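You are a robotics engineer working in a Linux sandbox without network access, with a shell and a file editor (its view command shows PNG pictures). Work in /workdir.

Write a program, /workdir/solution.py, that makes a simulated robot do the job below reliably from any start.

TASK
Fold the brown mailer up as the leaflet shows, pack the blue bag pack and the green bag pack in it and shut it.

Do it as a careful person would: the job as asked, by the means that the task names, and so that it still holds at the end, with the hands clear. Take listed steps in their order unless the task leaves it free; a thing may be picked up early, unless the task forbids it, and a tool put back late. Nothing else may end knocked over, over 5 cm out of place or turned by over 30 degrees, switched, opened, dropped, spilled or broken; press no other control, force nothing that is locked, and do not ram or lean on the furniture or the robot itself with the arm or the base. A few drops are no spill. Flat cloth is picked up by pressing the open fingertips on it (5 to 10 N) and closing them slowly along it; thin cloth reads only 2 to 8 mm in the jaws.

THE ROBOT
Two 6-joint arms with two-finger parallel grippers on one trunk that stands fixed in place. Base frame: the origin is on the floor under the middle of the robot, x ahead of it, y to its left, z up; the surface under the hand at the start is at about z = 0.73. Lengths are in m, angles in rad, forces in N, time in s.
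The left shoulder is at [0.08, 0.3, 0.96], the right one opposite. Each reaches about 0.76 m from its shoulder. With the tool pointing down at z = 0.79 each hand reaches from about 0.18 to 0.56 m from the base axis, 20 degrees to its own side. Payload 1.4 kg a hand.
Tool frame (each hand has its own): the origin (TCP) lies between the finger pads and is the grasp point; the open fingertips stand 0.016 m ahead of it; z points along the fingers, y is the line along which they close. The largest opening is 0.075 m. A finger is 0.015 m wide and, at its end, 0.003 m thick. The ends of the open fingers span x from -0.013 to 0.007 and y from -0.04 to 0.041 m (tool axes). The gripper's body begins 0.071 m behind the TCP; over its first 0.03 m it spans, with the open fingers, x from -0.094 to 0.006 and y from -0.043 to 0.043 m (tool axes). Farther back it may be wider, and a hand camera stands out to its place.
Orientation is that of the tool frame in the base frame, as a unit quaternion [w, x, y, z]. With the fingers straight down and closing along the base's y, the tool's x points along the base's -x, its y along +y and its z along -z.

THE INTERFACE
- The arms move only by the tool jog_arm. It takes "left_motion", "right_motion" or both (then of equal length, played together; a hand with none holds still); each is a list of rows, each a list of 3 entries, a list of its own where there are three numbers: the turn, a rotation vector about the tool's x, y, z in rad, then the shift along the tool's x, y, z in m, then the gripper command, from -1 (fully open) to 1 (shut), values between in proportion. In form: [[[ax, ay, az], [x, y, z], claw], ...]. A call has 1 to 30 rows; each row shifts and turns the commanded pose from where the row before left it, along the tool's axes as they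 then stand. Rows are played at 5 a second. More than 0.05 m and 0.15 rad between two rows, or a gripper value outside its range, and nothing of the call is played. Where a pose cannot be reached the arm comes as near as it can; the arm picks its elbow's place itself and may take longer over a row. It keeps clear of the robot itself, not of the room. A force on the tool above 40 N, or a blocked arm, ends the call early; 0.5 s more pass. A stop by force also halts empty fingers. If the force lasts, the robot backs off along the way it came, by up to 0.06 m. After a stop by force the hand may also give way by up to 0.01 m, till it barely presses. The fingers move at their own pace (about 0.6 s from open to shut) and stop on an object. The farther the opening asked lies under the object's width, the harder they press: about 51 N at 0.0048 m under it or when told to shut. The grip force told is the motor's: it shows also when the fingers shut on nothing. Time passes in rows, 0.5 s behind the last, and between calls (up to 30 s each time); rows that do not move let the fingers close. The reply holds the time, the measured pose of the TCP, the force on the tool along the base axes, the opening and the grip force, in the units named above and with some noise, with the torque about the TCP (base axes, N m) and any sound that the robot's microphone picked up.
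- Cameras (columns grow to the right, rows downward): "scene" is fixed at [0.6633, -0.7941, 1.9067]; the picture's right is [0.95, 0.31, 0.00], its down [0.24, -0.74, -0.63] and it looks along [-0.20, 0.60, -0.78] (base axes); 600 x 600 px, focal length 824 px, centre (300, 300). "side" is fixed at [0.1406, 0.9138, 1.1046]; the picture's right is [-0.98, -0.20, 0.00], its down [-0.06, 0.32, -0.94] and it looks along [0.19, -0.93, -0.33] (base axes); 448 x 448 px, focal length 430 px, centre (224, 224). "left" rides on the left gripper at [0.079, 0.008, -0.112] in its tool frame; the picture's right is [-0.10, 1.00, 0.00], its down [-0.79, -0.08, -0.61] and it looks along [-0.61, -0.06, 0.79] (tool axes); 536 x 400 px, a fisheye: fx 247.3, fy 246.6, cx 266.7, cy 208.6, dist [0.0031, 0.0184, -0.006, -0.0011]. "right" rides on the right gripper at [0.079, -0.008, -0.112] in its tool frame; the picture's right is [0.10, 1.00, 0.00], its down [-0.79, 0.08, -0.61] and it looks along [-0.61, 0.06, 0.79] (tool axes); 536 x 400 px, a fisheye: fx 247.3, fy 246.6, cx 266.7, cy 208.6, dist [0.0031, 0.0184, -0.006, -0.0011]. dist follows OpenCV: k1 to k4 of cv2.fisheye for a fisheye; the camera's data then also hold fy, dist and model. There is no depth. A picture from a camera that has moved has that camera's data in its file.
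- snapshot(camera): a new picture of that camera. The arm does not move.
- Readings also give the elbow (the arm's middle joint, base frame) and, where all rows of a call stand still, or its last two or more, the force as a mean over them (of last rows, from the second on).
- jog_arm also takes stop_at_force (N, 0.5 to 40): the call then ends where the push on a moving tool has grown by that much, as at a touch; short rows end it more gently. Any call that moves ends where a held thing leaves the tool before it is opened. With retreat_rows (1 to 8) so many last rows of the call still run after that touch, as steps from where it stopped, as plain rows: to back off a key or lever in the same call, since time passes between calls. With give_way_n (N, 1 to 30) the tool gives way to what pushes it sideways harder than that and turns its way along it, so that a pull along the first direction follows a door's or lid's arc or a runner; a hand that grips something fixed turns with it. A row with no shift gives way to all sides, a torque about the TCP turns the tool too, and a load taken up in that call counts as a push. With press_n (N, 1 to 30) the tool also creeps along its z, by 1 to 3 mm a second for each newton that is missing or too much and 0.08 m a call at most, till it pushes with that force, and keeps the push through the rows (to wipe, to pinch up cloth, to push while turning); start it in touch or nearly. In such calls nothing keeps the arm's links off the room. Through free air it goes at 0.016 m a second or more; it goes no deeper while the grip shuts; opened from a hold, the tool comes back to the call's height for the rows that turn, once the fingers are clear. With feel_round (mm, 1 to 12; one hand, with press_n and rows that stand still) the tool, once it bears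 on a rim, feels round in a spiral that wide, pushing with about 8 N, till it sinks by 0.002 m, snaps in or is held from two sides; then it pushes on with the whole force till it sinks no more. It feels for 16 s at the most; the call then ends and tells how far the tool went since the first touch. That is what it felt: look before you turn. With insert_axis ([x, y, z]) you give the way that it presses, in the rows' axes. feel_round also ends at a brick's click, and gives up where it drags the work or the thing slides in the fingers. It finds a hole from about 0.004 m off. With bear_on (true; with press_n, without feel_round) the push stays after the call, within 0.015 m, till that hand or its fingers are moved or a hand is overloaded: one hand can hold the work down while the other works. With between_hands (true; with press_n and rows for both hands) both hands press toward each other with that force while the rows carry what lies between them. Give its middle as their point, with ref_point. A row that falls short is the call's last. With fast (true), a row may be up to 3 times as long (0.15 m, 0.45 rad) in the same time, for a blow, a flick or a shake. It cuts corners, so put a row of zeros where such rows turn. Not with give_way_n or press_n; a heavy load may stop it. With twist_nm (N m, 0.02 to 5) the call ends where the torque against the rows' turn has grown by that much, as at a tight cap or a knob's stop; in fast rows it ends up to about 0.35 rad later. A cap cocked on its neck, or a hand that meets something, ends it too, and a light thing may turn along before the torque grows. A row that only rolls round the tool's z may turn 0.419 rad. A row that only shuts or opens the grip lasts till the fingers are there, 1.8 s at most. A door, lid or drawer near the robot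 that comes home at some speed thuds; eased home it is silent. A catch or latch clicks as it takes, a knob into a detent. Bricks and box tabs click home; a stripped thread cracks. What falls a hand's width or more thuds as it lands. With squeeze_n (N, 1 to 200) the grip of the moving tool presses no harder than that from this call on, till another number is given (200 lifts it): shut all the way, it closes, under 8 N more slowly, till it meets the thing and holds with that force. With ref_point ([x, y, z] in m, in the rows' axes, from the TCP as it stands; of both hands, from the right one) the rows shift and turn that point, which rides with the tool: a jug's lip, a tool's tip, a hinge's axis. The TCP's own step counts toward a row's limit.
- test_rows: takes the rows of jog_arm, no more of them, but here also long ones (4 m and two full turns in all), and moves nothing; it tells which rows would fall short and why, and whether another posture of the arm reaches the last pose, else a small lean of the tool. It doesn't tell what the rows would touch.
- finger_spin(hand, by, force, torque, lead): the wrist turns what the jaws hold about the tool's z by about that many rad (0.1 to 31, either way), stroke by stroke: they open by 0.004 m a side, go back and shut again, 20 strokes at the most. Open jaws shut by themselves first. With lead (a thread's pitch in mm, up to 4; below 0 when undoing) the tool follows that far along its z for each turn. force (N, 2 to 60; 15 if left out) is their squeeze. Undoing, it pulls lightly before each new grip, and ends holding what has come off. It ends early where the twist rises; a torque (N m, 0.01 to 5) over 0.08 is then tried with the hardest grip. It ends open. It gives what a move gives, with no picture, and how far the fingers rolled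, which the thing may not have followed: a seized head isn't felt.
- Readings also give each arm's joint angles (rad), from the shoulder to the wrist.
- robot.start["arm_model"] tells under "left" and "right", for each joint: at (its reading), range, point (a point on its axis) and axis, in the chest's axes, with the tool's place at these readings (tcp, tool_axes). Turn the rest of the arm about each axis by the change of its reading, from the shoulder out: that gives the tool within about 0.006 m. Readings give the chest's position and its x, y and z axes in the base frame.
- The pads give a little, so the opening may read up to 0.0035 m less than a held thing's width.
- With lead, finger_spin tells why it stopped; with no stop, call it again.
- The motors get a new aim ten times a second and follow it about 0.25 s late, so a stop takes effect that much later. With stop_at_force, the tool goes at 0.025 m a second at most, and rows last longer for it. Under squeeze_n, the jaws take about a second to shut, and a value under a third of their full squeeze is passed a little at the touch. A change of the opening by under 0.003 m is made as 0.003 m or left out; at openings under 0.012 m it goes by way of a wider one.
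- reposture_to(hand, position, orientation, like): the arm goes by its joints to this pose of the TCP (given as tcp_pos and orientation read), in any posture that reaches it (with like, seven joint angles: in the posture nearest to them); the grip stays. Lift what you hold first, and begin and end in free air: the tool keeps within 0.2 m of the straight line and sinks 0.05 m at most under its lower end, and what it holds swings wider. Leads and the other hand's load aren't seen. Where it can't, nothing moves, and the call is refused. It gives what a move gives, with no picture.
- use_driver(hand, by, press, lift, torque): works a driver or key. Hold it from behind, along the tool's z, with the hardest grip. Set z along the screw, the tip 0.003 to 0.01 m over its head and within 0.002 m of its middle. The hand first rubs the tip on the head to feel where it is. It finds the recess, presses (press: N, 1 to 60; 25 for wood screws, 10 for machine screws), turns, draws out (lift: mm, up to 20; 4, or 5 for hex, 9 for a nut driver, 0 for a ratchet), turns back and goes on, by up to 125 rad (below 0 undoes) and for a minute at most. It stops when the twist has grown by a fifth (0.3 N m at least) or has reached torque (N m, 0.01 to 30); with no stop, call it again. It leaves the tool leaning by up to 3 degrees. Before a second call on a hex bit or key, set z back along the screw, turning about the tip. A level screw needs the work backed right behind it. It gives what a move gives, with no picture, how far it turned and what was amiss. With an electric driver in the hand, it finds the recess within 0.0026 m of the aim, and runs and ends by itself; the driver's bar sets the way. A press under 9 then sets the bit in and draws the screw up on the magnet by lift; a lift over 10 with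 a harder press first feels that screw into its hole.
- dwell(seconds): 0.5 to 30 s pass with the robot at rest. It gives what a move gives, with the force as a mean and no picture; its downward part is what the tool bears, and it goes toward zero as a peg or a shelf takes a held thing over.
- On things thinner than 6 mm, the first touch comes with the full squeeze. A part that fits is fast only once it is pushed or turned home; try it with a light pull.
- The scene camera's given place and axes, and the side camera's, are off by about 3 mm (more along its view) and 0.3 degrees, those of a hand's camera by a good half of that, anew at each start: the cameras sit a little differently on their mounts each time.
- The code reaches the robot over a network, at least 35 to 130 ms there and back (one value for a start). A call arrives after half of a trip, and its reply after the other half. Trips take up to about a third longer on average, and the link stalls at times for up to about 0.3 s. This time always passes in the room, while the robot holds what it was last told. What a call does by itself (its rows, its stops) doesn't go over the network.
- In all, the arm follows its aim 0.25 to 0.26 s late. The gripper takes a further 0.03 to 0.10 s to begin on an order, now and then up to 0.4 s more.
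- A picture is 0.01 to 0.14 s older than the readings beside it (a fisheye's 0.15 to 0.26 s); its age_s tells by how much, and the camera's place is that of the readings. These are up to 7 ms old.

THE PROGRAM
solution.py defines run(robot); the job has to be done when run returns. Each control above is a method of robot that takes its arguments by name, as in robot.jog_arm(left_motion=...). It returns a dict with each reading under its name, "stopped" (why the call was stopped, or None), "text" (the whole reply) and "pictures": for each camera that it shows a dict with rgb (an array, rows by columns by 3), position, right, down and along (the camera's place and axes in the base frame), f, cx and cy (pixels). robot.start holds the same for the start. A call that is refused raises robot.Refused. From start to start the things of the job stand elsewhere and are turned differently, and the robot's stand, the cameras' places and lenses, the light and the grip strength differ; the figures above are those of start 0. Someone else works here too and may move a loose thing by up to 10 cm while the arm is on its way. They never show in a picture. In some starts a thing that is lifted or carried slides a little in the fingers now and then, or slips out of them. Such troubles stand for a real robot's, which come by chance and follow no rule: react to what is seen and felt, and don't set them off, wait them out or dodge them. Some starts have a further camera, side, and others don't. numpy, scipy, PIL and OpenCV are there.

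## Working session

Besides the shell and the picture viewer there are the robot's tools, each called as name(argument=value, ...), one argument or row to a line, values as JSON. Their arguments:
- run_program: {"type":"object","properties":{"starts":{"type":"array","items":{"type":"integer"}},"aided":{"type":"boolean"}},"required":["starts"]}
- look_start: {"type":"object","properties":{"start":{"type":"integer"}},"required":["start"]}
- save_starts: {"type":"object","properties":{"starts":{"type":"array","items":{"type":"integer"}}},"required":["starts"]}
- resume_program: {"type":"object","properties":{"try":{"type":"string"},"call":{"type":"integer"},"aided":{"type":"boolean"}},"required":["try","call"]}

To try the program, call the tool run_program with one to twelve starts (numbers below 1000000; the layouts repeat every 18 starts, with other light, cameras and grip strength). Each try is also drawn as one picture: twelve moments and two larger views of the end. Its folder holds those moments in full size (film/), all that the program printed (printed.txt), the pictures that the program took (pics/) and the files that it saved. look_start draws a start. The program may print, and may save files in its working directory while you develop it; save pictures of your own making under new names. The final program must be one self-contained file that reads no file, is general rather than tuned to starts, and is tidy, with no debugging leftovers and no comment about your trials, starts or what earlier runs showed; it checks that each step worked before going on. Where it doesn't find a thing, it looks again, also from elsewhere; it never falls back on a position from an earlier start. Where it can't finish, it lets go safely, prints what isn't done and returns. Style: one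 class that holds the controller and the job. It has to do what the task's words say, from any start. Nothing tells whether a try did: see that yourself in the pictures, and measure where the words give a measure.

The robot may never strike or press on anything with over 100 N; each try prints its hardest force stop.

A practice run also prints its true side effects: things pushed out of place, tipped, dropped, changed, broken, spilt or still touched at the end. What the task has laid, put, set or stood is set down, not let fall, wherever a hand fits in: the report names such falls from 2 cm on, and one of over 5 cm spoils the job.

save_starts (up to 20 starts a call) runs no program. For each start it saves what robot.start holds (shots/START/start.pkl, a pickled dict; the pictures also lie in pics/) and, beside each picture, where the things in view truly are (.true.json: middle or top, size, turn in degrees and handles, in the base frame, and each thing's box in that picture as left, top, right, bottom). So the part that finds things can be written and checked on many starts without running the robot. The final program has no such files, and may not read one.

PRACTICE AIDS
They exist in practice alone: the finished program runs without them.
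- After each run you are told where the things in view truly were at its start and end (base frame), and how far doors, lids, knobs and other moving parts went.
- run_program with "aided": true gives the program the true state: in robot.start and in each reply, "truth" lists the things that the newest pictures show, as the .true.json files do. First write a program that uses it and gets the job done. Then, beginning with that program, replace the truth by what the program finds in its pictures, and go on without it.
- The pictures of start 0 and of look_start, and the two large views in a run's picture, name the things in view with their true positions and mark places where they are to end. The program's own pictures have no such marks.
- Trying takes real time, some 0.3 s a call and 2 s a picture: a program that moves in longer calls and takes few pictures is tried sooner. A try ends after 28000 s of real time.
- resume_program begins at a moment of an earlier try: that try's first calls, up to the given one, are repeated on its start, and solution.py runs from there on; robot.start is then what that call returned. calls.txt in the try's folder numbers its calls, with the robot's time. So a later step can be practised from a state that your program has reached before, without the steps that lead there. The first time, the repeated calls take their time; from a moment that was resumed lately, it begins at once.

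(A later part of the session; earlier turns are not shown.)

```bash
cd /workdir; wc -l src/*.py; ls
```

```text
  209 src/0_head.py
  279 src/1_arm.py
  215 src/2_sight.py
  224 src/3_survey.py
  151 src/5_walls.py
  144 src/6_sides.py
  136 src/7_lid.py
   90 src/9_tail.py
 1448 total
__pycache__
blank.py
build.py
ctl.py
dev.py
dry.py
dry2.py
e1.py
ed.py
ex.py
feas.py
fik.py
fr.py
fr2.py
job.py
kin.py
lf.sh
lg.py
lg2.py
model.py
mont.py
off.py
old
pics
runs
s1.py
s2.py
s3.py
s4.py
sets.pkl
sets2.pkl
shots
show.py
solution.py
src
start0
t1.py
t2.py
t3.py
t4.py
t5.py
t6.py
t7.py
t8.py
t9.py
v
vis.py
```

```bash
cd /workdir; cat src/0_head.py src/1_arm.py
```

```text
"""Fold the brown mailer, pack the two bag packs in it and shut it.

The job is described in millimetres and degrees in the mailer's own frame: the origin lies
on the table under the middle of the base, X points to the lid, Y to the left of it, Z up.
The arms are described in metres and radians in the robot's base frame.
"""
import re
from contextlib import suppress
from types import SimpleNamespace

import cv2
import numpy as np

LEFT, RIGHT = 1, -1
NAME = {LEFT: 'left', RIGHT: 'right'}
DEG = np.pi / 180
TABLE = 0.730
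DOWN = np.diag([-1.0, 1.0, -1.0])

# Arm: the six moving joints, their stiffness, and the lag that friction and sag give them.
JOINTS = [0, 1, 3, 4, 5, 6]
STIFFNESS = np.array([80, 80, 80, 10, 10, 10.0])
FRICTION = np.array([0.43, 1.5, 1.0, 0.7, 0.72, 0.85]) * DEG
SAG = np.array([0, -0.3, 0, 0, 0, 0]) * DEG
MID_POSTURE = np.array([0.5, 0.8, 1.3, 0.7, 1.6, 0])

# Errors of an arm, as expected value and spread: joint offsets (6), shift and tilt of the
# shoulder (3 + 3), shift and tilt of the camera (3 + 3), backlash (6), joint scale (6).
ERROR_MEAN = np.r_[np.array([0, 1.1, 0, 0, 0, 0]) * DEG, -0.003, 0, 0, 0, -DEG, 0, np.zeros(6),
                   np.array([0.2, 0.1, 0.1, 0.2, 0.2, 0.15]) * DEG, 0, 0.005, 0.001, -0.004, -0.004, -0.002]
ERROR_SPREAD = np.r_[np.array([0.6, 0.6, 0.7, 3.5, 1.2, 3]) * DEG, 0.02, 0.008, 0.005, np.array([0.3, 0.3, 0.5]) * DEG,
                     0.0014, 0.0014, 0.0025, [0.25 * DEG] * 3, [0.06 * DEG] * 3, [0.12 * DEG] * 3, [0.003] * 6]


def rot(vector):
    return cv2.Rodrigues(np.array(vector, float))[0]


def rotvec(R):
    v = np.array([R[2, 1] - R[1, 2], R[0, 2] - R[2, 0], R[1, 0] - R[0, 1]]) / 2
    sine, cosine = np.linalg.norm(v), (np.trace(R) - 1) / 2
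    if sine < 1e-6:
        return v if cosine > 0 else cv2.Rodrigues(R)[0].ravel()
    return v * np.arctan2(sine, cosine) / sine


def quaternion_matrix(q):
    q = np.array(q, float) / np.linalg.norm(q)
    K = np.cross(np.eye(3), q[1:])
    return np.eye(3) + 2 * q[0] * K + 2 * K @ K


def matrix_quaternion(R):
    half = rotvec(R) / 2
    angle = np.linalg.norm(half)
    return [float(np.cos(angle)), *(half * np.sinc(angle / np.pi)).tolist()]


def spin(degrees):
    return rot([0, 0, degrees * DEG])


def wrap(degrees):
    return (degrees + 180) % 360 - 180


def attitude(heel, roll=0, pitch=0):
    """A hand that points down, its heel toward the given azimuth, then rolled and pitched."""
    return spin(heel) @ rot([roll * DEG, 0, 0]) @ rot([0, pitch * DEG, 0]) @ DOWN


def fingertip(side=0, width=0):
    """The end of one finger (side +-1) or the point between both, in the tool's frame."""
    return np.array([0.5, side * (width / 2 + 1), 16.0])


def panel_table():
    """name: (parent, point on the crease, axis of the fold, outline when flat)."""
    table = {
        'base': (None, None, None, [(-54, -93), (54, -93), (54, 93), (-54, 93)]),
        'front': ('base', (-54, 0), (0, 1), [(-113, -90), (-54, -90), (-54, 90), (-113, 90)]),
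        'back': ('base', (54, 0), (0, -1), [(54, -90), (113, -90), (113, 90), (54, 90)]),
        'lid': ('back', (113, 0), (0, -1), [(113, -82), (217.4, -82), (217.4, 82), (113, 82)]),
        'tuck': ('lid', (217.4, 0), (0, -1), [(217.4, -78), (253, -78), (265, -73), (269.5, -62),
                                              (269.5, 62), (265, 73), (253, 78), (217.4, 78)])}
    ear = [(57, 90), (111, 90), (110, 116), (95, 140), (60, 140), (57.5, 137)]
    wing = [(113.5, 82), (210.5, 82), (192, 132.5), (158, 132.5), (142, 122), (129, 110), (120, 98)]
    for side in (LEFT, RIGHT):
        for name, parent, crease, outline in (
                ('front ear', 'front', 90, [(-x, y) for x, y in ear[::-1]]),
                ('back ear', 'back', 90, ear),
                ('outer', 'base', 93, [(-55.5, 93), (55.5, 93), (55.5, 152.5), (-55.5, 152.5)]),
                ('top', ('outer', side), 152.5, [(-51.5, 152.5), (51.5, 152.5), (51.5, 159), (-51.5, 159)]),
                ('inner', ('top', side), 159, [(-51.5, 159), (51.5, 159), (49, 217), (-49, 217)]),
                ('wing', 'lid', 82, wing)):
            table[name, side] = (parent, (0, side * crease), (side, 0),
                                 [(x, side * y) for x, y in outline[::side]])
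    return table


def rim_points(outline, height=0, inset=0):
    """Points every few mm along an outline, and its direction at each but the corners."""
    points, directions = [], []
    corners = np.c_[outline, np.full(len(outline), height)]
    for a, b in zip(corners, np.roll(corners, -1, 0)):
        count, along = int(np.linalg.norm(b - a) / 6) + 1, (b - a) / np.linalg.norm(b - a)
        points += [a + (b - a) * i / count + inset * np.cross([0, 0, 1], along) for i in range(count)]
        directions += [along * (i > 0) for i in range(count)]
    return np.array(points), np.array(directions)


def panel_poses(angles):
    """Turn and shift that take each panel from the flat blank to its folded place."""
    poses = {'base': (np.eye(3), np.array([0, 0, 1.5]))}
    for name, (parent, crease, axis, _) in list(PANELS.items())[1:]:
        (R, t), fold, crease = poses[parent], rot(np.r_[axis, 0] * angles[name] * DEG), np.r_[crease, 0]
        poses[name] = R @ fold, R @ (crease - fold @ crease) + t
    return poses


def flat_shape(points, margin=0):
    """Which points (X, Y) lie on the flat blank, grown by a margin."""
    image = np.zeros((700, 700), np.uint8)
    for *_, outline in PANELS.values():
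        cv2.fillPoly(image, [np.round(np.add(outline, 350)).astype(np.int32)], 1)
    image = cv2.morphologyEx(image, cv2.MORPH_CLOSE, np.ones((5, 5)))
    depth = cv2.distanceTransform(image, cv2.DIST_L2, 5) - cv2.distanceTransform(1 - image, cv2.DIST_L2, 5)
    index = np.clip(np.round(points[..., :2] + 350), 0, 699).astype(int)
    return depth[index[..., 1], index[..., 0]] > -margin


def project(view, points):
    """Pixels of points given in mm in the base frame, with z counted from the table."""
    x, y, z = np.moveaxis((points - view.origin) @ view.axes, -1, 0)
    lens = view.lens
    if lens.get('model') == 'fisheye':
        radius = np.hypot(x, y) + 1e-9
        angle = np.minimum(np.arctan2(radius, z), 1.6)
        scale = angle * np.polyval([*lens['dist'][::-1], 1], angle ** 2) / radius
    else:
        scale = 1 / np.maximum(z, 1)
    return np.stack([lens['cx'] + lens['f'] * x * scale, lens['cy'] + lens.get('fy', lens['f']) * y * scale], -1)


def pixel_rays(view, step):
    """The direction, near enough, in which every few pixels look."""
    lens = view.lens
    v, u = np.mgrid[step // 2:view.light.shape[0]:step, step // 2:view.light.shape[1]:step]
    x, y = (u - lens['cx']) / lens['f'], (v - lens['cy']) / lens['f']
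    radius = np.hypot(x, y) + 1e-9
    angle = radius if lens.get('model') == 'fisheye' else np.arctan(radius)
    return np.stack([x / radius * np.sin(angle), y / radius * np.sin(angle), np.cos(angle)], -1) @ view.axes.T


def sample(image, pixels):
    """The image at pixels (rows x columns x 2), NaN outside it."""
    return cv2.remap(image, pixels.astype(np.float32), None, cv2.INTER_LINEAR, borderValue=(np.nan,) * 4)


def silhouette(view, rims):
    """The pixels that the panels with these rims cover."""
    cover = np.zeros(view.light.shape, np.float32)
    ends = np.cumsum([len(points) for faces in RIMS.values() for points, _ in faces])
    for polygon in np.split(project(view, rims), ends[:-1]):
        cv2.fillPoly(cover, [np.clip(polygon * 8, -1e5, 1e5).astype(np.int32)], 1, shift=3)
    return cover


def plan_grid(step, near, far, left, height=0):
    x, y = np.meshgrid(np.arange(near, far, step), np.arange(-left, left + 1, step), indexing='ij')
    return np.stack([x, y, np.full(x.shape, height)], -1).astype(float)


def jacobian(function, x, steps):
    """The value, and its change for one step of each variable."""
    value = function(x)
    return value, np.array([(function(x + step * 0.01) - value) * 100 for step in np.diag(steps)]).T


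PANELS = panel_table()
RIMS = {name: [rim_points(panel[3], face) for face in (-1.5, 1.5)] for name, panel in PANELS.items()}
PACK_TINT = {'blue': np.array([-0.5, 0, 0.5]), 'green': np.array([-1, 2, -1]) / 3}
ATTEMPTS = 5
BLANK_MIDDLE = np.array([55.0, 0, 0])
SURVEY_TURNS = [(0, 0, -10), (-65, -30, -10), (75, 30, -10), (75, -30, 0), (30, 0, -40), (-50, 40, -30), (-85, 0, -30)]


class Trouble(Exception):
    """A step did not go as planned."""


class MailerJob:
    def __init__(self, robot):
        self.robot = robot
        self.reading = robot.start
        self.links, self.command, self.width, self.target, self.aim = {}, {}, {}, {}, {}
        self.heading, self.load, self.error, self.sightings = {}, {}, {}, {}
        for hand, name in NAME.items():
            self.links[hand] = self.measure_links(robot.start['arm_model'][name])
            self.error[hand] = ERROR_MEAN.copy()
            self.sightings[hand] = []
            self.width[hand] = 75.0
            self.rest_here(hand)
        self.sounds, self.packs, self.adrift = [], {}, set()
        self.place, self.held_place = np.zeros(3), np.zeros(3)
        self.angle, self.loose = dict.fromkeys(PANELS, 0.0), ()
        self.mirror, self.holder, self.attempt = 1, None, 0
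        self.depth = self.limit = None

    # ------------------------------------------------------------------ kinematics

    def measure_links(self, model):
        chest = np.array([0, 0, 0.96])
        axes = np.array(model['axis'])[JOINTS]
        links = dict(at=np.array(model['at'])[JOINTS], range=np.array(model['range'])[JOINTS],
                     points=np.array(model['point'])[JOINTS] + chest,
                     axes=axes / np.linalg.norm(axes, axis=1)[:, None],
                     tcp=np.array(model['tcp']) + chest, tool=rot(rotvec(np.array(model['tool_axes']).T)))
        posture = np.array([0, 0.5, 1.5, 1.0, np.pi / 2, 0])
        p, R, points, axes = self.chain(links, posture)
        along = np.linalg.lstsq(np.c_[axes[4], -axes[5]], points[5] - points[4], rcond=None)[0][0]
        wrist = points[4] + axes[4] * along
        plane = np.r_[points[1:4], [wrist]] @ [1, 0, 1j] - points[0, 0]
        links.update(posture=posture, wrist=R.T @ (wrist - p), shoulder=plane[0], bones=np.diff(plane),
                     pitch=np.arctan2(R[0, 2], -R[2, 2]),
                     signs=np.sign([axes[0, 2], *-axes[1:4, 1], axes[4, 0], -axes[5, 2]]))
        return links

    @staticmethod
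    def chain(links, q):
        """The tool's nominal pose, and a point on each joint's axis with its direction."""
        R, t, points, axes = np.eye(3), np.zeros(3), [], []
        for point, axis, turn in zip(links['points'], links['axes'], q - links['at']):
            points.append(R @ point + t)
            axes.append(R @ axis)
            step = rot(axis * turn)
            R, t = R @ step, t + R @ (point - step @ point)
        return R @ links['tcp'] + t, R @ links['tool'], np.array(points), np.array(axes)

    @staticmethod
    def unchain(links, p, R):
        """Joint angles for a nominal pose, elbow up; too far a pose overstretches the elbow."""
        wrist = p + R @ links['wrist']
        out = wrist[:2] - links['points'][0, :2]
        azimuth = np.arctan2(out[1], out[0])
        M = rot([0, 0, -azimuth]) @ R
        roll, pitch = np.arcsin(np.clip(M[1, 2], -1, 1)), np.arctan2(M[0, 2], -M[2, 2])
        twist = attitude(0, roll / DEG).T @ rot([0, pitch, 0]) @ M
        pitch -= links['pitch']
        upper, fore, offset = links['bones']
        span = complex(np.hypot(*out), wrist[2]) - links['shoulder'] - offset * np.exp(1j * pitch)
        a, b = abs(upper), abs(fore)
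        cosine = max((abs(span) ** 2 - a * a - b * b) / (2 * a * b), -1)
        elbow = np.arccos(cosine) if cosine < 1 else -np.sqrt(2 * cosine - 2)
        lift = np.angle(span) + np.arctan2(b * np.sin(elbow), a + b * np.cos(elbow))
        first, second = lift - np.angle(upper), lift - elbow - np.angle(fore)
        turns = [azimuth, first, second - first, pitch - second, roll, np.arctan2(twist[1, 0], twist[0, 0])]
        return links['posture'] + links['signs'] * turns

    def true_pose(self, hand, angles, error=None):
        e = self.error[hand] if error is None else error
        links = self.links[hand]
        p, R = self.chain(links, angles + e[:6] + e[24:] * (angles - MID_POSTURE))[:2]
        tilt, root = rot(e[9:12]), links['points'][0]
        return tilt @ (p - root) + root + e[6:9], tilt @ R

    def angles_for(self, hand, p, R):
        e, links = self.error[hand], self.links[hand]
        tilt, root = rot(e[9:12]), links['points'][0]
        q = self.unchain(links, tilt.T @ (p - root - e[6:9]) + root, tilt.T @ R)
        return (q - e[:6] + e[24:] * MID_POSTURE) / (1 + e[24:])

    def slack(self, hand, angles):
        """How far the nearest joint is from its end stop."""
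        low, high = self.links[hand]['range'].T
        return min((angles - low).min(), (high - angles).min())

    def balls(self, hand, angles, width):
        """Spheres (x, y, z above the table, radius; mm) that cover the hand and the arm."""
        p, R, points, _ = self.chain(self.links[hand], angles)
        finger = np.array([(0, 1, 12, 6), (-5, 2, 3, 11), (-10, 3, -8, 16), (-18, 5, -22, 23),
                           (-45, 7, -35, 21), (-15, 9, -47, 22), (-78, 9, -46, 21)]) + [0, width / 2, 0, 0]
        half = np.vstack([finger, [(-18, 22, -72, 26), (-70, 22, -72, 26)]])
        tool = np.vstack([half, half * [1, -1, 1, 1], [(-44, 0, z, 31) for z in (-110, -145, -180)],
                          [(20, 0, -120, 10), (50, 0, -120, 10), (83, 8 * hand, -119, 18)]])
        wrist = R @ [-44, 0, -167]
        shoulder, elbow, pitch, roll = (points[1:5] - p) * 1000
        motor = (roll - wrist) / np.linalg.norm(roll - wrist)
        limbs = [(wrist + 35 * motor, wrist + 72 * motor, 2, 38), (pitch, wrist + 45 * motor, 2, 40),
                 (elbow, pitch, 7, 38), (shoulder, elbow, 7, 42)]
        balls = np.vstack([np.c_[tool[:, :3] @ R.T, tool[:, 3]]] +
                          [np.c_[np.linspace(a, b, count), [radius] * count] for a, b, count, radius in limbs])
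        p_true, R_true = self.true_pose(hand, angles)
        balls[:, :3] = balls[:, :3] @ R @ R_true.T + (p_true - [0, 0, TABLE]) * 1000
        return balls

    def posture(self, hand, leg):
        return self.angles_for(hand, leg['p'] - leg['R'] @ leg['by'], leg['R'])

    def ease(self, hand, leg):
        """How comfortably the arm reaches a leg's end, clear of its stand: above 0.2 is good."""
        angles = self.posture(hand, leg)
        x, y, z, radius = self.balls(hand, angles, leg['width'] or 0)[:-7].T
        stand = np.linalg.norm(np.clip([x - 166, np.abs(y) - 430, np.abs(z - 90) - 35], 0, None), axis=0) - radius
        return min(self.slack(hand, angles), angles[2] - 0.25, stand.min() / 100)

    def read_joints(self, hand):
        return np.array(self.reading[NAME[hand] + '_joint angles'])[JOINTS]

    def read_pose(self, hand):
        return (np.array(self.reading[NAME[hand] + '_tcp_pos']),
                quaternion_matrix(self.reading[NAME[hand] + '_orientation']))

    def read_width(self, hand):
        return self.reading[NAME[hand] + '_grip_width'] * 1000

    def sensed_pose(self, hand, q=None, lag=None, error=None):
        """Where the tool truly is, from the motors' angles and the way they are pulled."""
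        if q is None:
            q = self.read_joints(hand)
            lag = self.target[hand] - q
        e = self.error[hand] if error is None else error
        return self.true_pose(hand, q - e[18:24] * np.tanh(lag / (0.6 * FRICTION)), e)

    # ---------------------------------------------------------------------- motion

    def rest_here(self, hand):
        """The robot has taken the measured pose as its command."""
        self.command[hand] = self.read_pose(hand)
        self.target[hand] = self.read_joints(hand)
        self.aim[hand] = self.read_joints(hand)
        self.heading[hand] = np.zeros(6)
        self.load[hand] = np.zeros(6)

    def frame(self, place=None, mirror=None):
        """Axes and origin of the mailer's frame; mirrored work has its Y reversed."""
        x, y, turn = self.place if place is None else place
        return spin(turn) * [1, mirror or self.mirror, 1], np.array([x / 1000, y / 1000, TABLE])

    def leg(self, point, turn, width=None, by=fingertip(), push=(0, 0, 0), at=None,
            pace=20, rows=None, place=None, mirror=None):
        """One straight move of the tool point `by` to `point`, pushing with `push` through `at`."""
        axes, origin = self.frame(place, mirror)
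        flip = np.array([1, mirror or self.mirror, 1])
        R = axes @ (attitude(*turn) if len(np.shape(turn)) == 1 else turn) * flip
        by = by * flip / 1000
        p = axes @ point / 1000 + origin
        force = axes @ push
        lever = R @ by + (0 if at is None else axes @ np.subtract(at, point) / 1000)
        return dict(p=p, R=R, width=width, by=by, load=np.r_[force, np.cross(lever, force)],
                    pace=pace / 1000, rows=rows)

    def route(self, hand, legs):
        """Joint angles, opening and load for each row along the legs."""
        angles, width, load = self.aim[hand], self.width[hand], self.load[hand]
        steps = []
        for leg in legs:
            p0, R0 = self.true_pose(hand, angles)
            by, turn = leg['by'], rotvec(R0.T @ leg['R'])
            shift = leg['p'] - p0 - R0 @ by
            width = width if leg['width'] is None else leg['width']
            first, last = angles, self.posture(hand, leg)
            rows = leg['rows'] or int(max(np.linalg.norm(shift) / leg['pace'],
                                          np.abs(last - first).max() / (5 * leg['pace']))) + 1
            for t in np.arange(1, rows + 1) / rows:
                if leg.get('swing'):
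                    angles = first + (last - first) * t
                else:
                    R = R0 @ rot(turn * t)
                    angles = self.angles_for(hand, p0 + R0 @ by + shift * t - R @ by, R)
                steps.append((angles, width, load + (leg['load'] - load) * t))
            load = leg['load']
        return steps

    def go(self, legs, rest=0, **options):
        """Play the legs of one hand or both, and then some rows at rest."""
        routes = {hand: self.route(hand, way if isinstance(way, list) else [way]) for hand, way in legs.items()}
        if any(self.slack(hand, step[0]) < -0.05 for hand in routes for step in routes[hand]):
            self.out_of_reach(routes)
        steps = [{hand: route[min(i, len(route) - 1)] for hand, route in routes.items()}
                 for i in range(max(map(len, routes.values())) + rest)]
        while steps:
            steps = self.play(steps, options)

    def play(self, steps, options):
        """Send as many steps as fit into one call, and return those that are left."""
        rows, step_of_row = {hand: [] for hand in steps[0]}, []
        idle = {hand: (self.aim[hand], self.width[hand], self.load[hand]) for hand in NAME}
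        for index, step in enumerate(steps):
            poses = {hand: self.lead(hand, *step[hand]) for hand in step}
            parts = 1 + int(max(max(np.linalg.norm(p - self.command[hand][0]) / 0.048,
                                    np.linalg.norm(rotvec(self.command[hand][1].T @ R)) / 0.145)
                                for hand, (p, R) in poses.items()))
            if len(step_of_row) + parts > 30:
                break
            step_of_row += [index] * parts
            for left in range(parts, 0, -1):
                for hand, (p, R) in poses.items():
                    p0, R0 = self.command[hand]
                    shift, turn = (p - p0) / left, rotvec(R0.T @ R) / left
                    rows[hand].append([turn.tolist(), (R0.T @ shift).tolist(), 1 - self.width[hand] / 37.5])
                    self.command[hand] = (p0 + shift, R0 @ rot(turn))
        stop = self.send(rows, options)
        if not stop:
            return steps[step_of_row[-1] + 1:]
        brushed = re.search(r'row (\d+) \((\w+) hand\): the held thing left', stop)
        if brushed:
            index = step_of_row[min(int(brushed[1]), len(step_of_row)) - 1]
            rest = [{**idle, **step} for step in steps[index:]]
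            if rest[0][LEFT if brushed[2] == 'left' else RIGHT][1] > 0:
                return rest
        raise Trouble(stop.split(';')[0])

    def out_of_reach(self, routes):
        raise Trouble('a pose is out of reach')

    def lead(self, hand, angles, width, load):
        """The pose to command so that the arm comes to `angles` and bears `load` there."""
        links = self.links[hand]
        self.heading[hand] = np.clip(self.heading[hand] + (angles - self.aim[hand]) / (0.15 * DEG), -1, 1)
        p, _, points, axes = self.chain(links, angles)
        torque = np.cross(axes, p - points) @ load[:3] + axes @ load[3:]
        target = angles + self.heading[hand] * (FRICTION + self.error[hand][18:24]) + SAG + torque / STIFFNESS
        self.target[hand] = np.clip(target, links['range'][:, 0] + 0.01, links['range'][:, 1] - 0.01)
        self.aim[hand], self.width[hand], self.load[hand] = angles, float(width), load
        return self.chain(links, self.target[hand])[:2]

    def send(self, rows, options):
        """Make the call, and tell why it ended early, if it did."""
        self.take(self.robot.jog_arm(**{NAME[hand] + '_motion': rows[hand] for hand in rows}, **options))
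        stop = self.reading['stopped'] or next((key for key in self.reading if 'out of reach' in key), None)
        if stop:
            for hand in NAME:
                self.rest_here(hand)
            self.adrift = set(NAME)
        return stop

    def take(self, reply):
        self.reading = reply
        self.sounds += [str(value) for key, value in reply.items() if 'sound' in key or 'hear' in key]

    def wait(self, seconds):
        self.take(self.robot.dwell(seconds=seconds))

    def where(self, hand):
        """The fingertips' place in the base frame, in mm with z counted from the table, and the hand's axes."""
        p, R = self.sensed_pose(hand)
        return (p - [0, 0, TABLE]) * 1000 + R @ fingertip(), R

    def spot(self, point, turn, width=None, **more):
        """A leg to a place given in the base frame, in mm, with z counted from the table."""
        return self.leg(point, turn, width, place=(0, 0, 0), mirror=1, **more)

    def free(self, point, turn, width=None, **more):
        """Such a leg through free air, made joint by joint."""
        return dict(self.spot(point, turn, width, pace=35, **more), swing=True)

    def aside(self, hand, ahead=310):
        """The leg to where a hand is out of the way and its camera sees the mailer."""
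        return self.free((ahead, hand * 380, 180), (0, -hand * 25, 0))

    def park(self, *hands, ahead=310):
        """Move hands aside; one whose command is in doubt after a stop gets a known one there."""
        self.go({hand: self.aside(hand, ahead) for hand in hands}, rest=3)
        for hand in self.adrift.intersection(hands):
            p, R = self.command[hand]
            with suppress(self.robot.Refused):
                self.take(self.robot.reposture_to(hand=NAME[hand], position=p.tolist(), orientation=matrix_quaternion(R),
                                                  like=self.reading[NAME[hand] + '_joint angles']))
                self.adrift.remove(hand)

    def withdraw(self):
        """Ease off, set down a pack that is held, let go, and draw both hands back and aside."""
        hands, self.holder = sorted(NAME, key=lambda hand: hand == self.holder), None
        for hand in hands:
            tip, R = self.where(hand)
            with suppress(Trouble):
                self.go({hand: self.spot(tip, R, rows=4)})
                if self.width[hand] == 0 and self.read_width(hand) > 40:
                    self.go({hand: self.spot((*tip[:2], 5), R, pace=7)}, stop_at_force=12)
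        for hand in hands:
            tip, R = self.where(hand)
            back = tip - 70 * R[:, 2] * (tip[2] < 160)
            for leg in (self.spot(tip, R, min(self.read_width(hand) + 22, 75), rows=4), self.spot(0.7 * tip + 0.3 * back, R, pace=7),
                        self.spot(back, R, 75, pace=7), self.spot((*back[:2], max(back[2], 150)), R), self.aside(hand)):
                with suppress(Trouble):
                    self.go({hand: leg}, squeeze_n=200)
```

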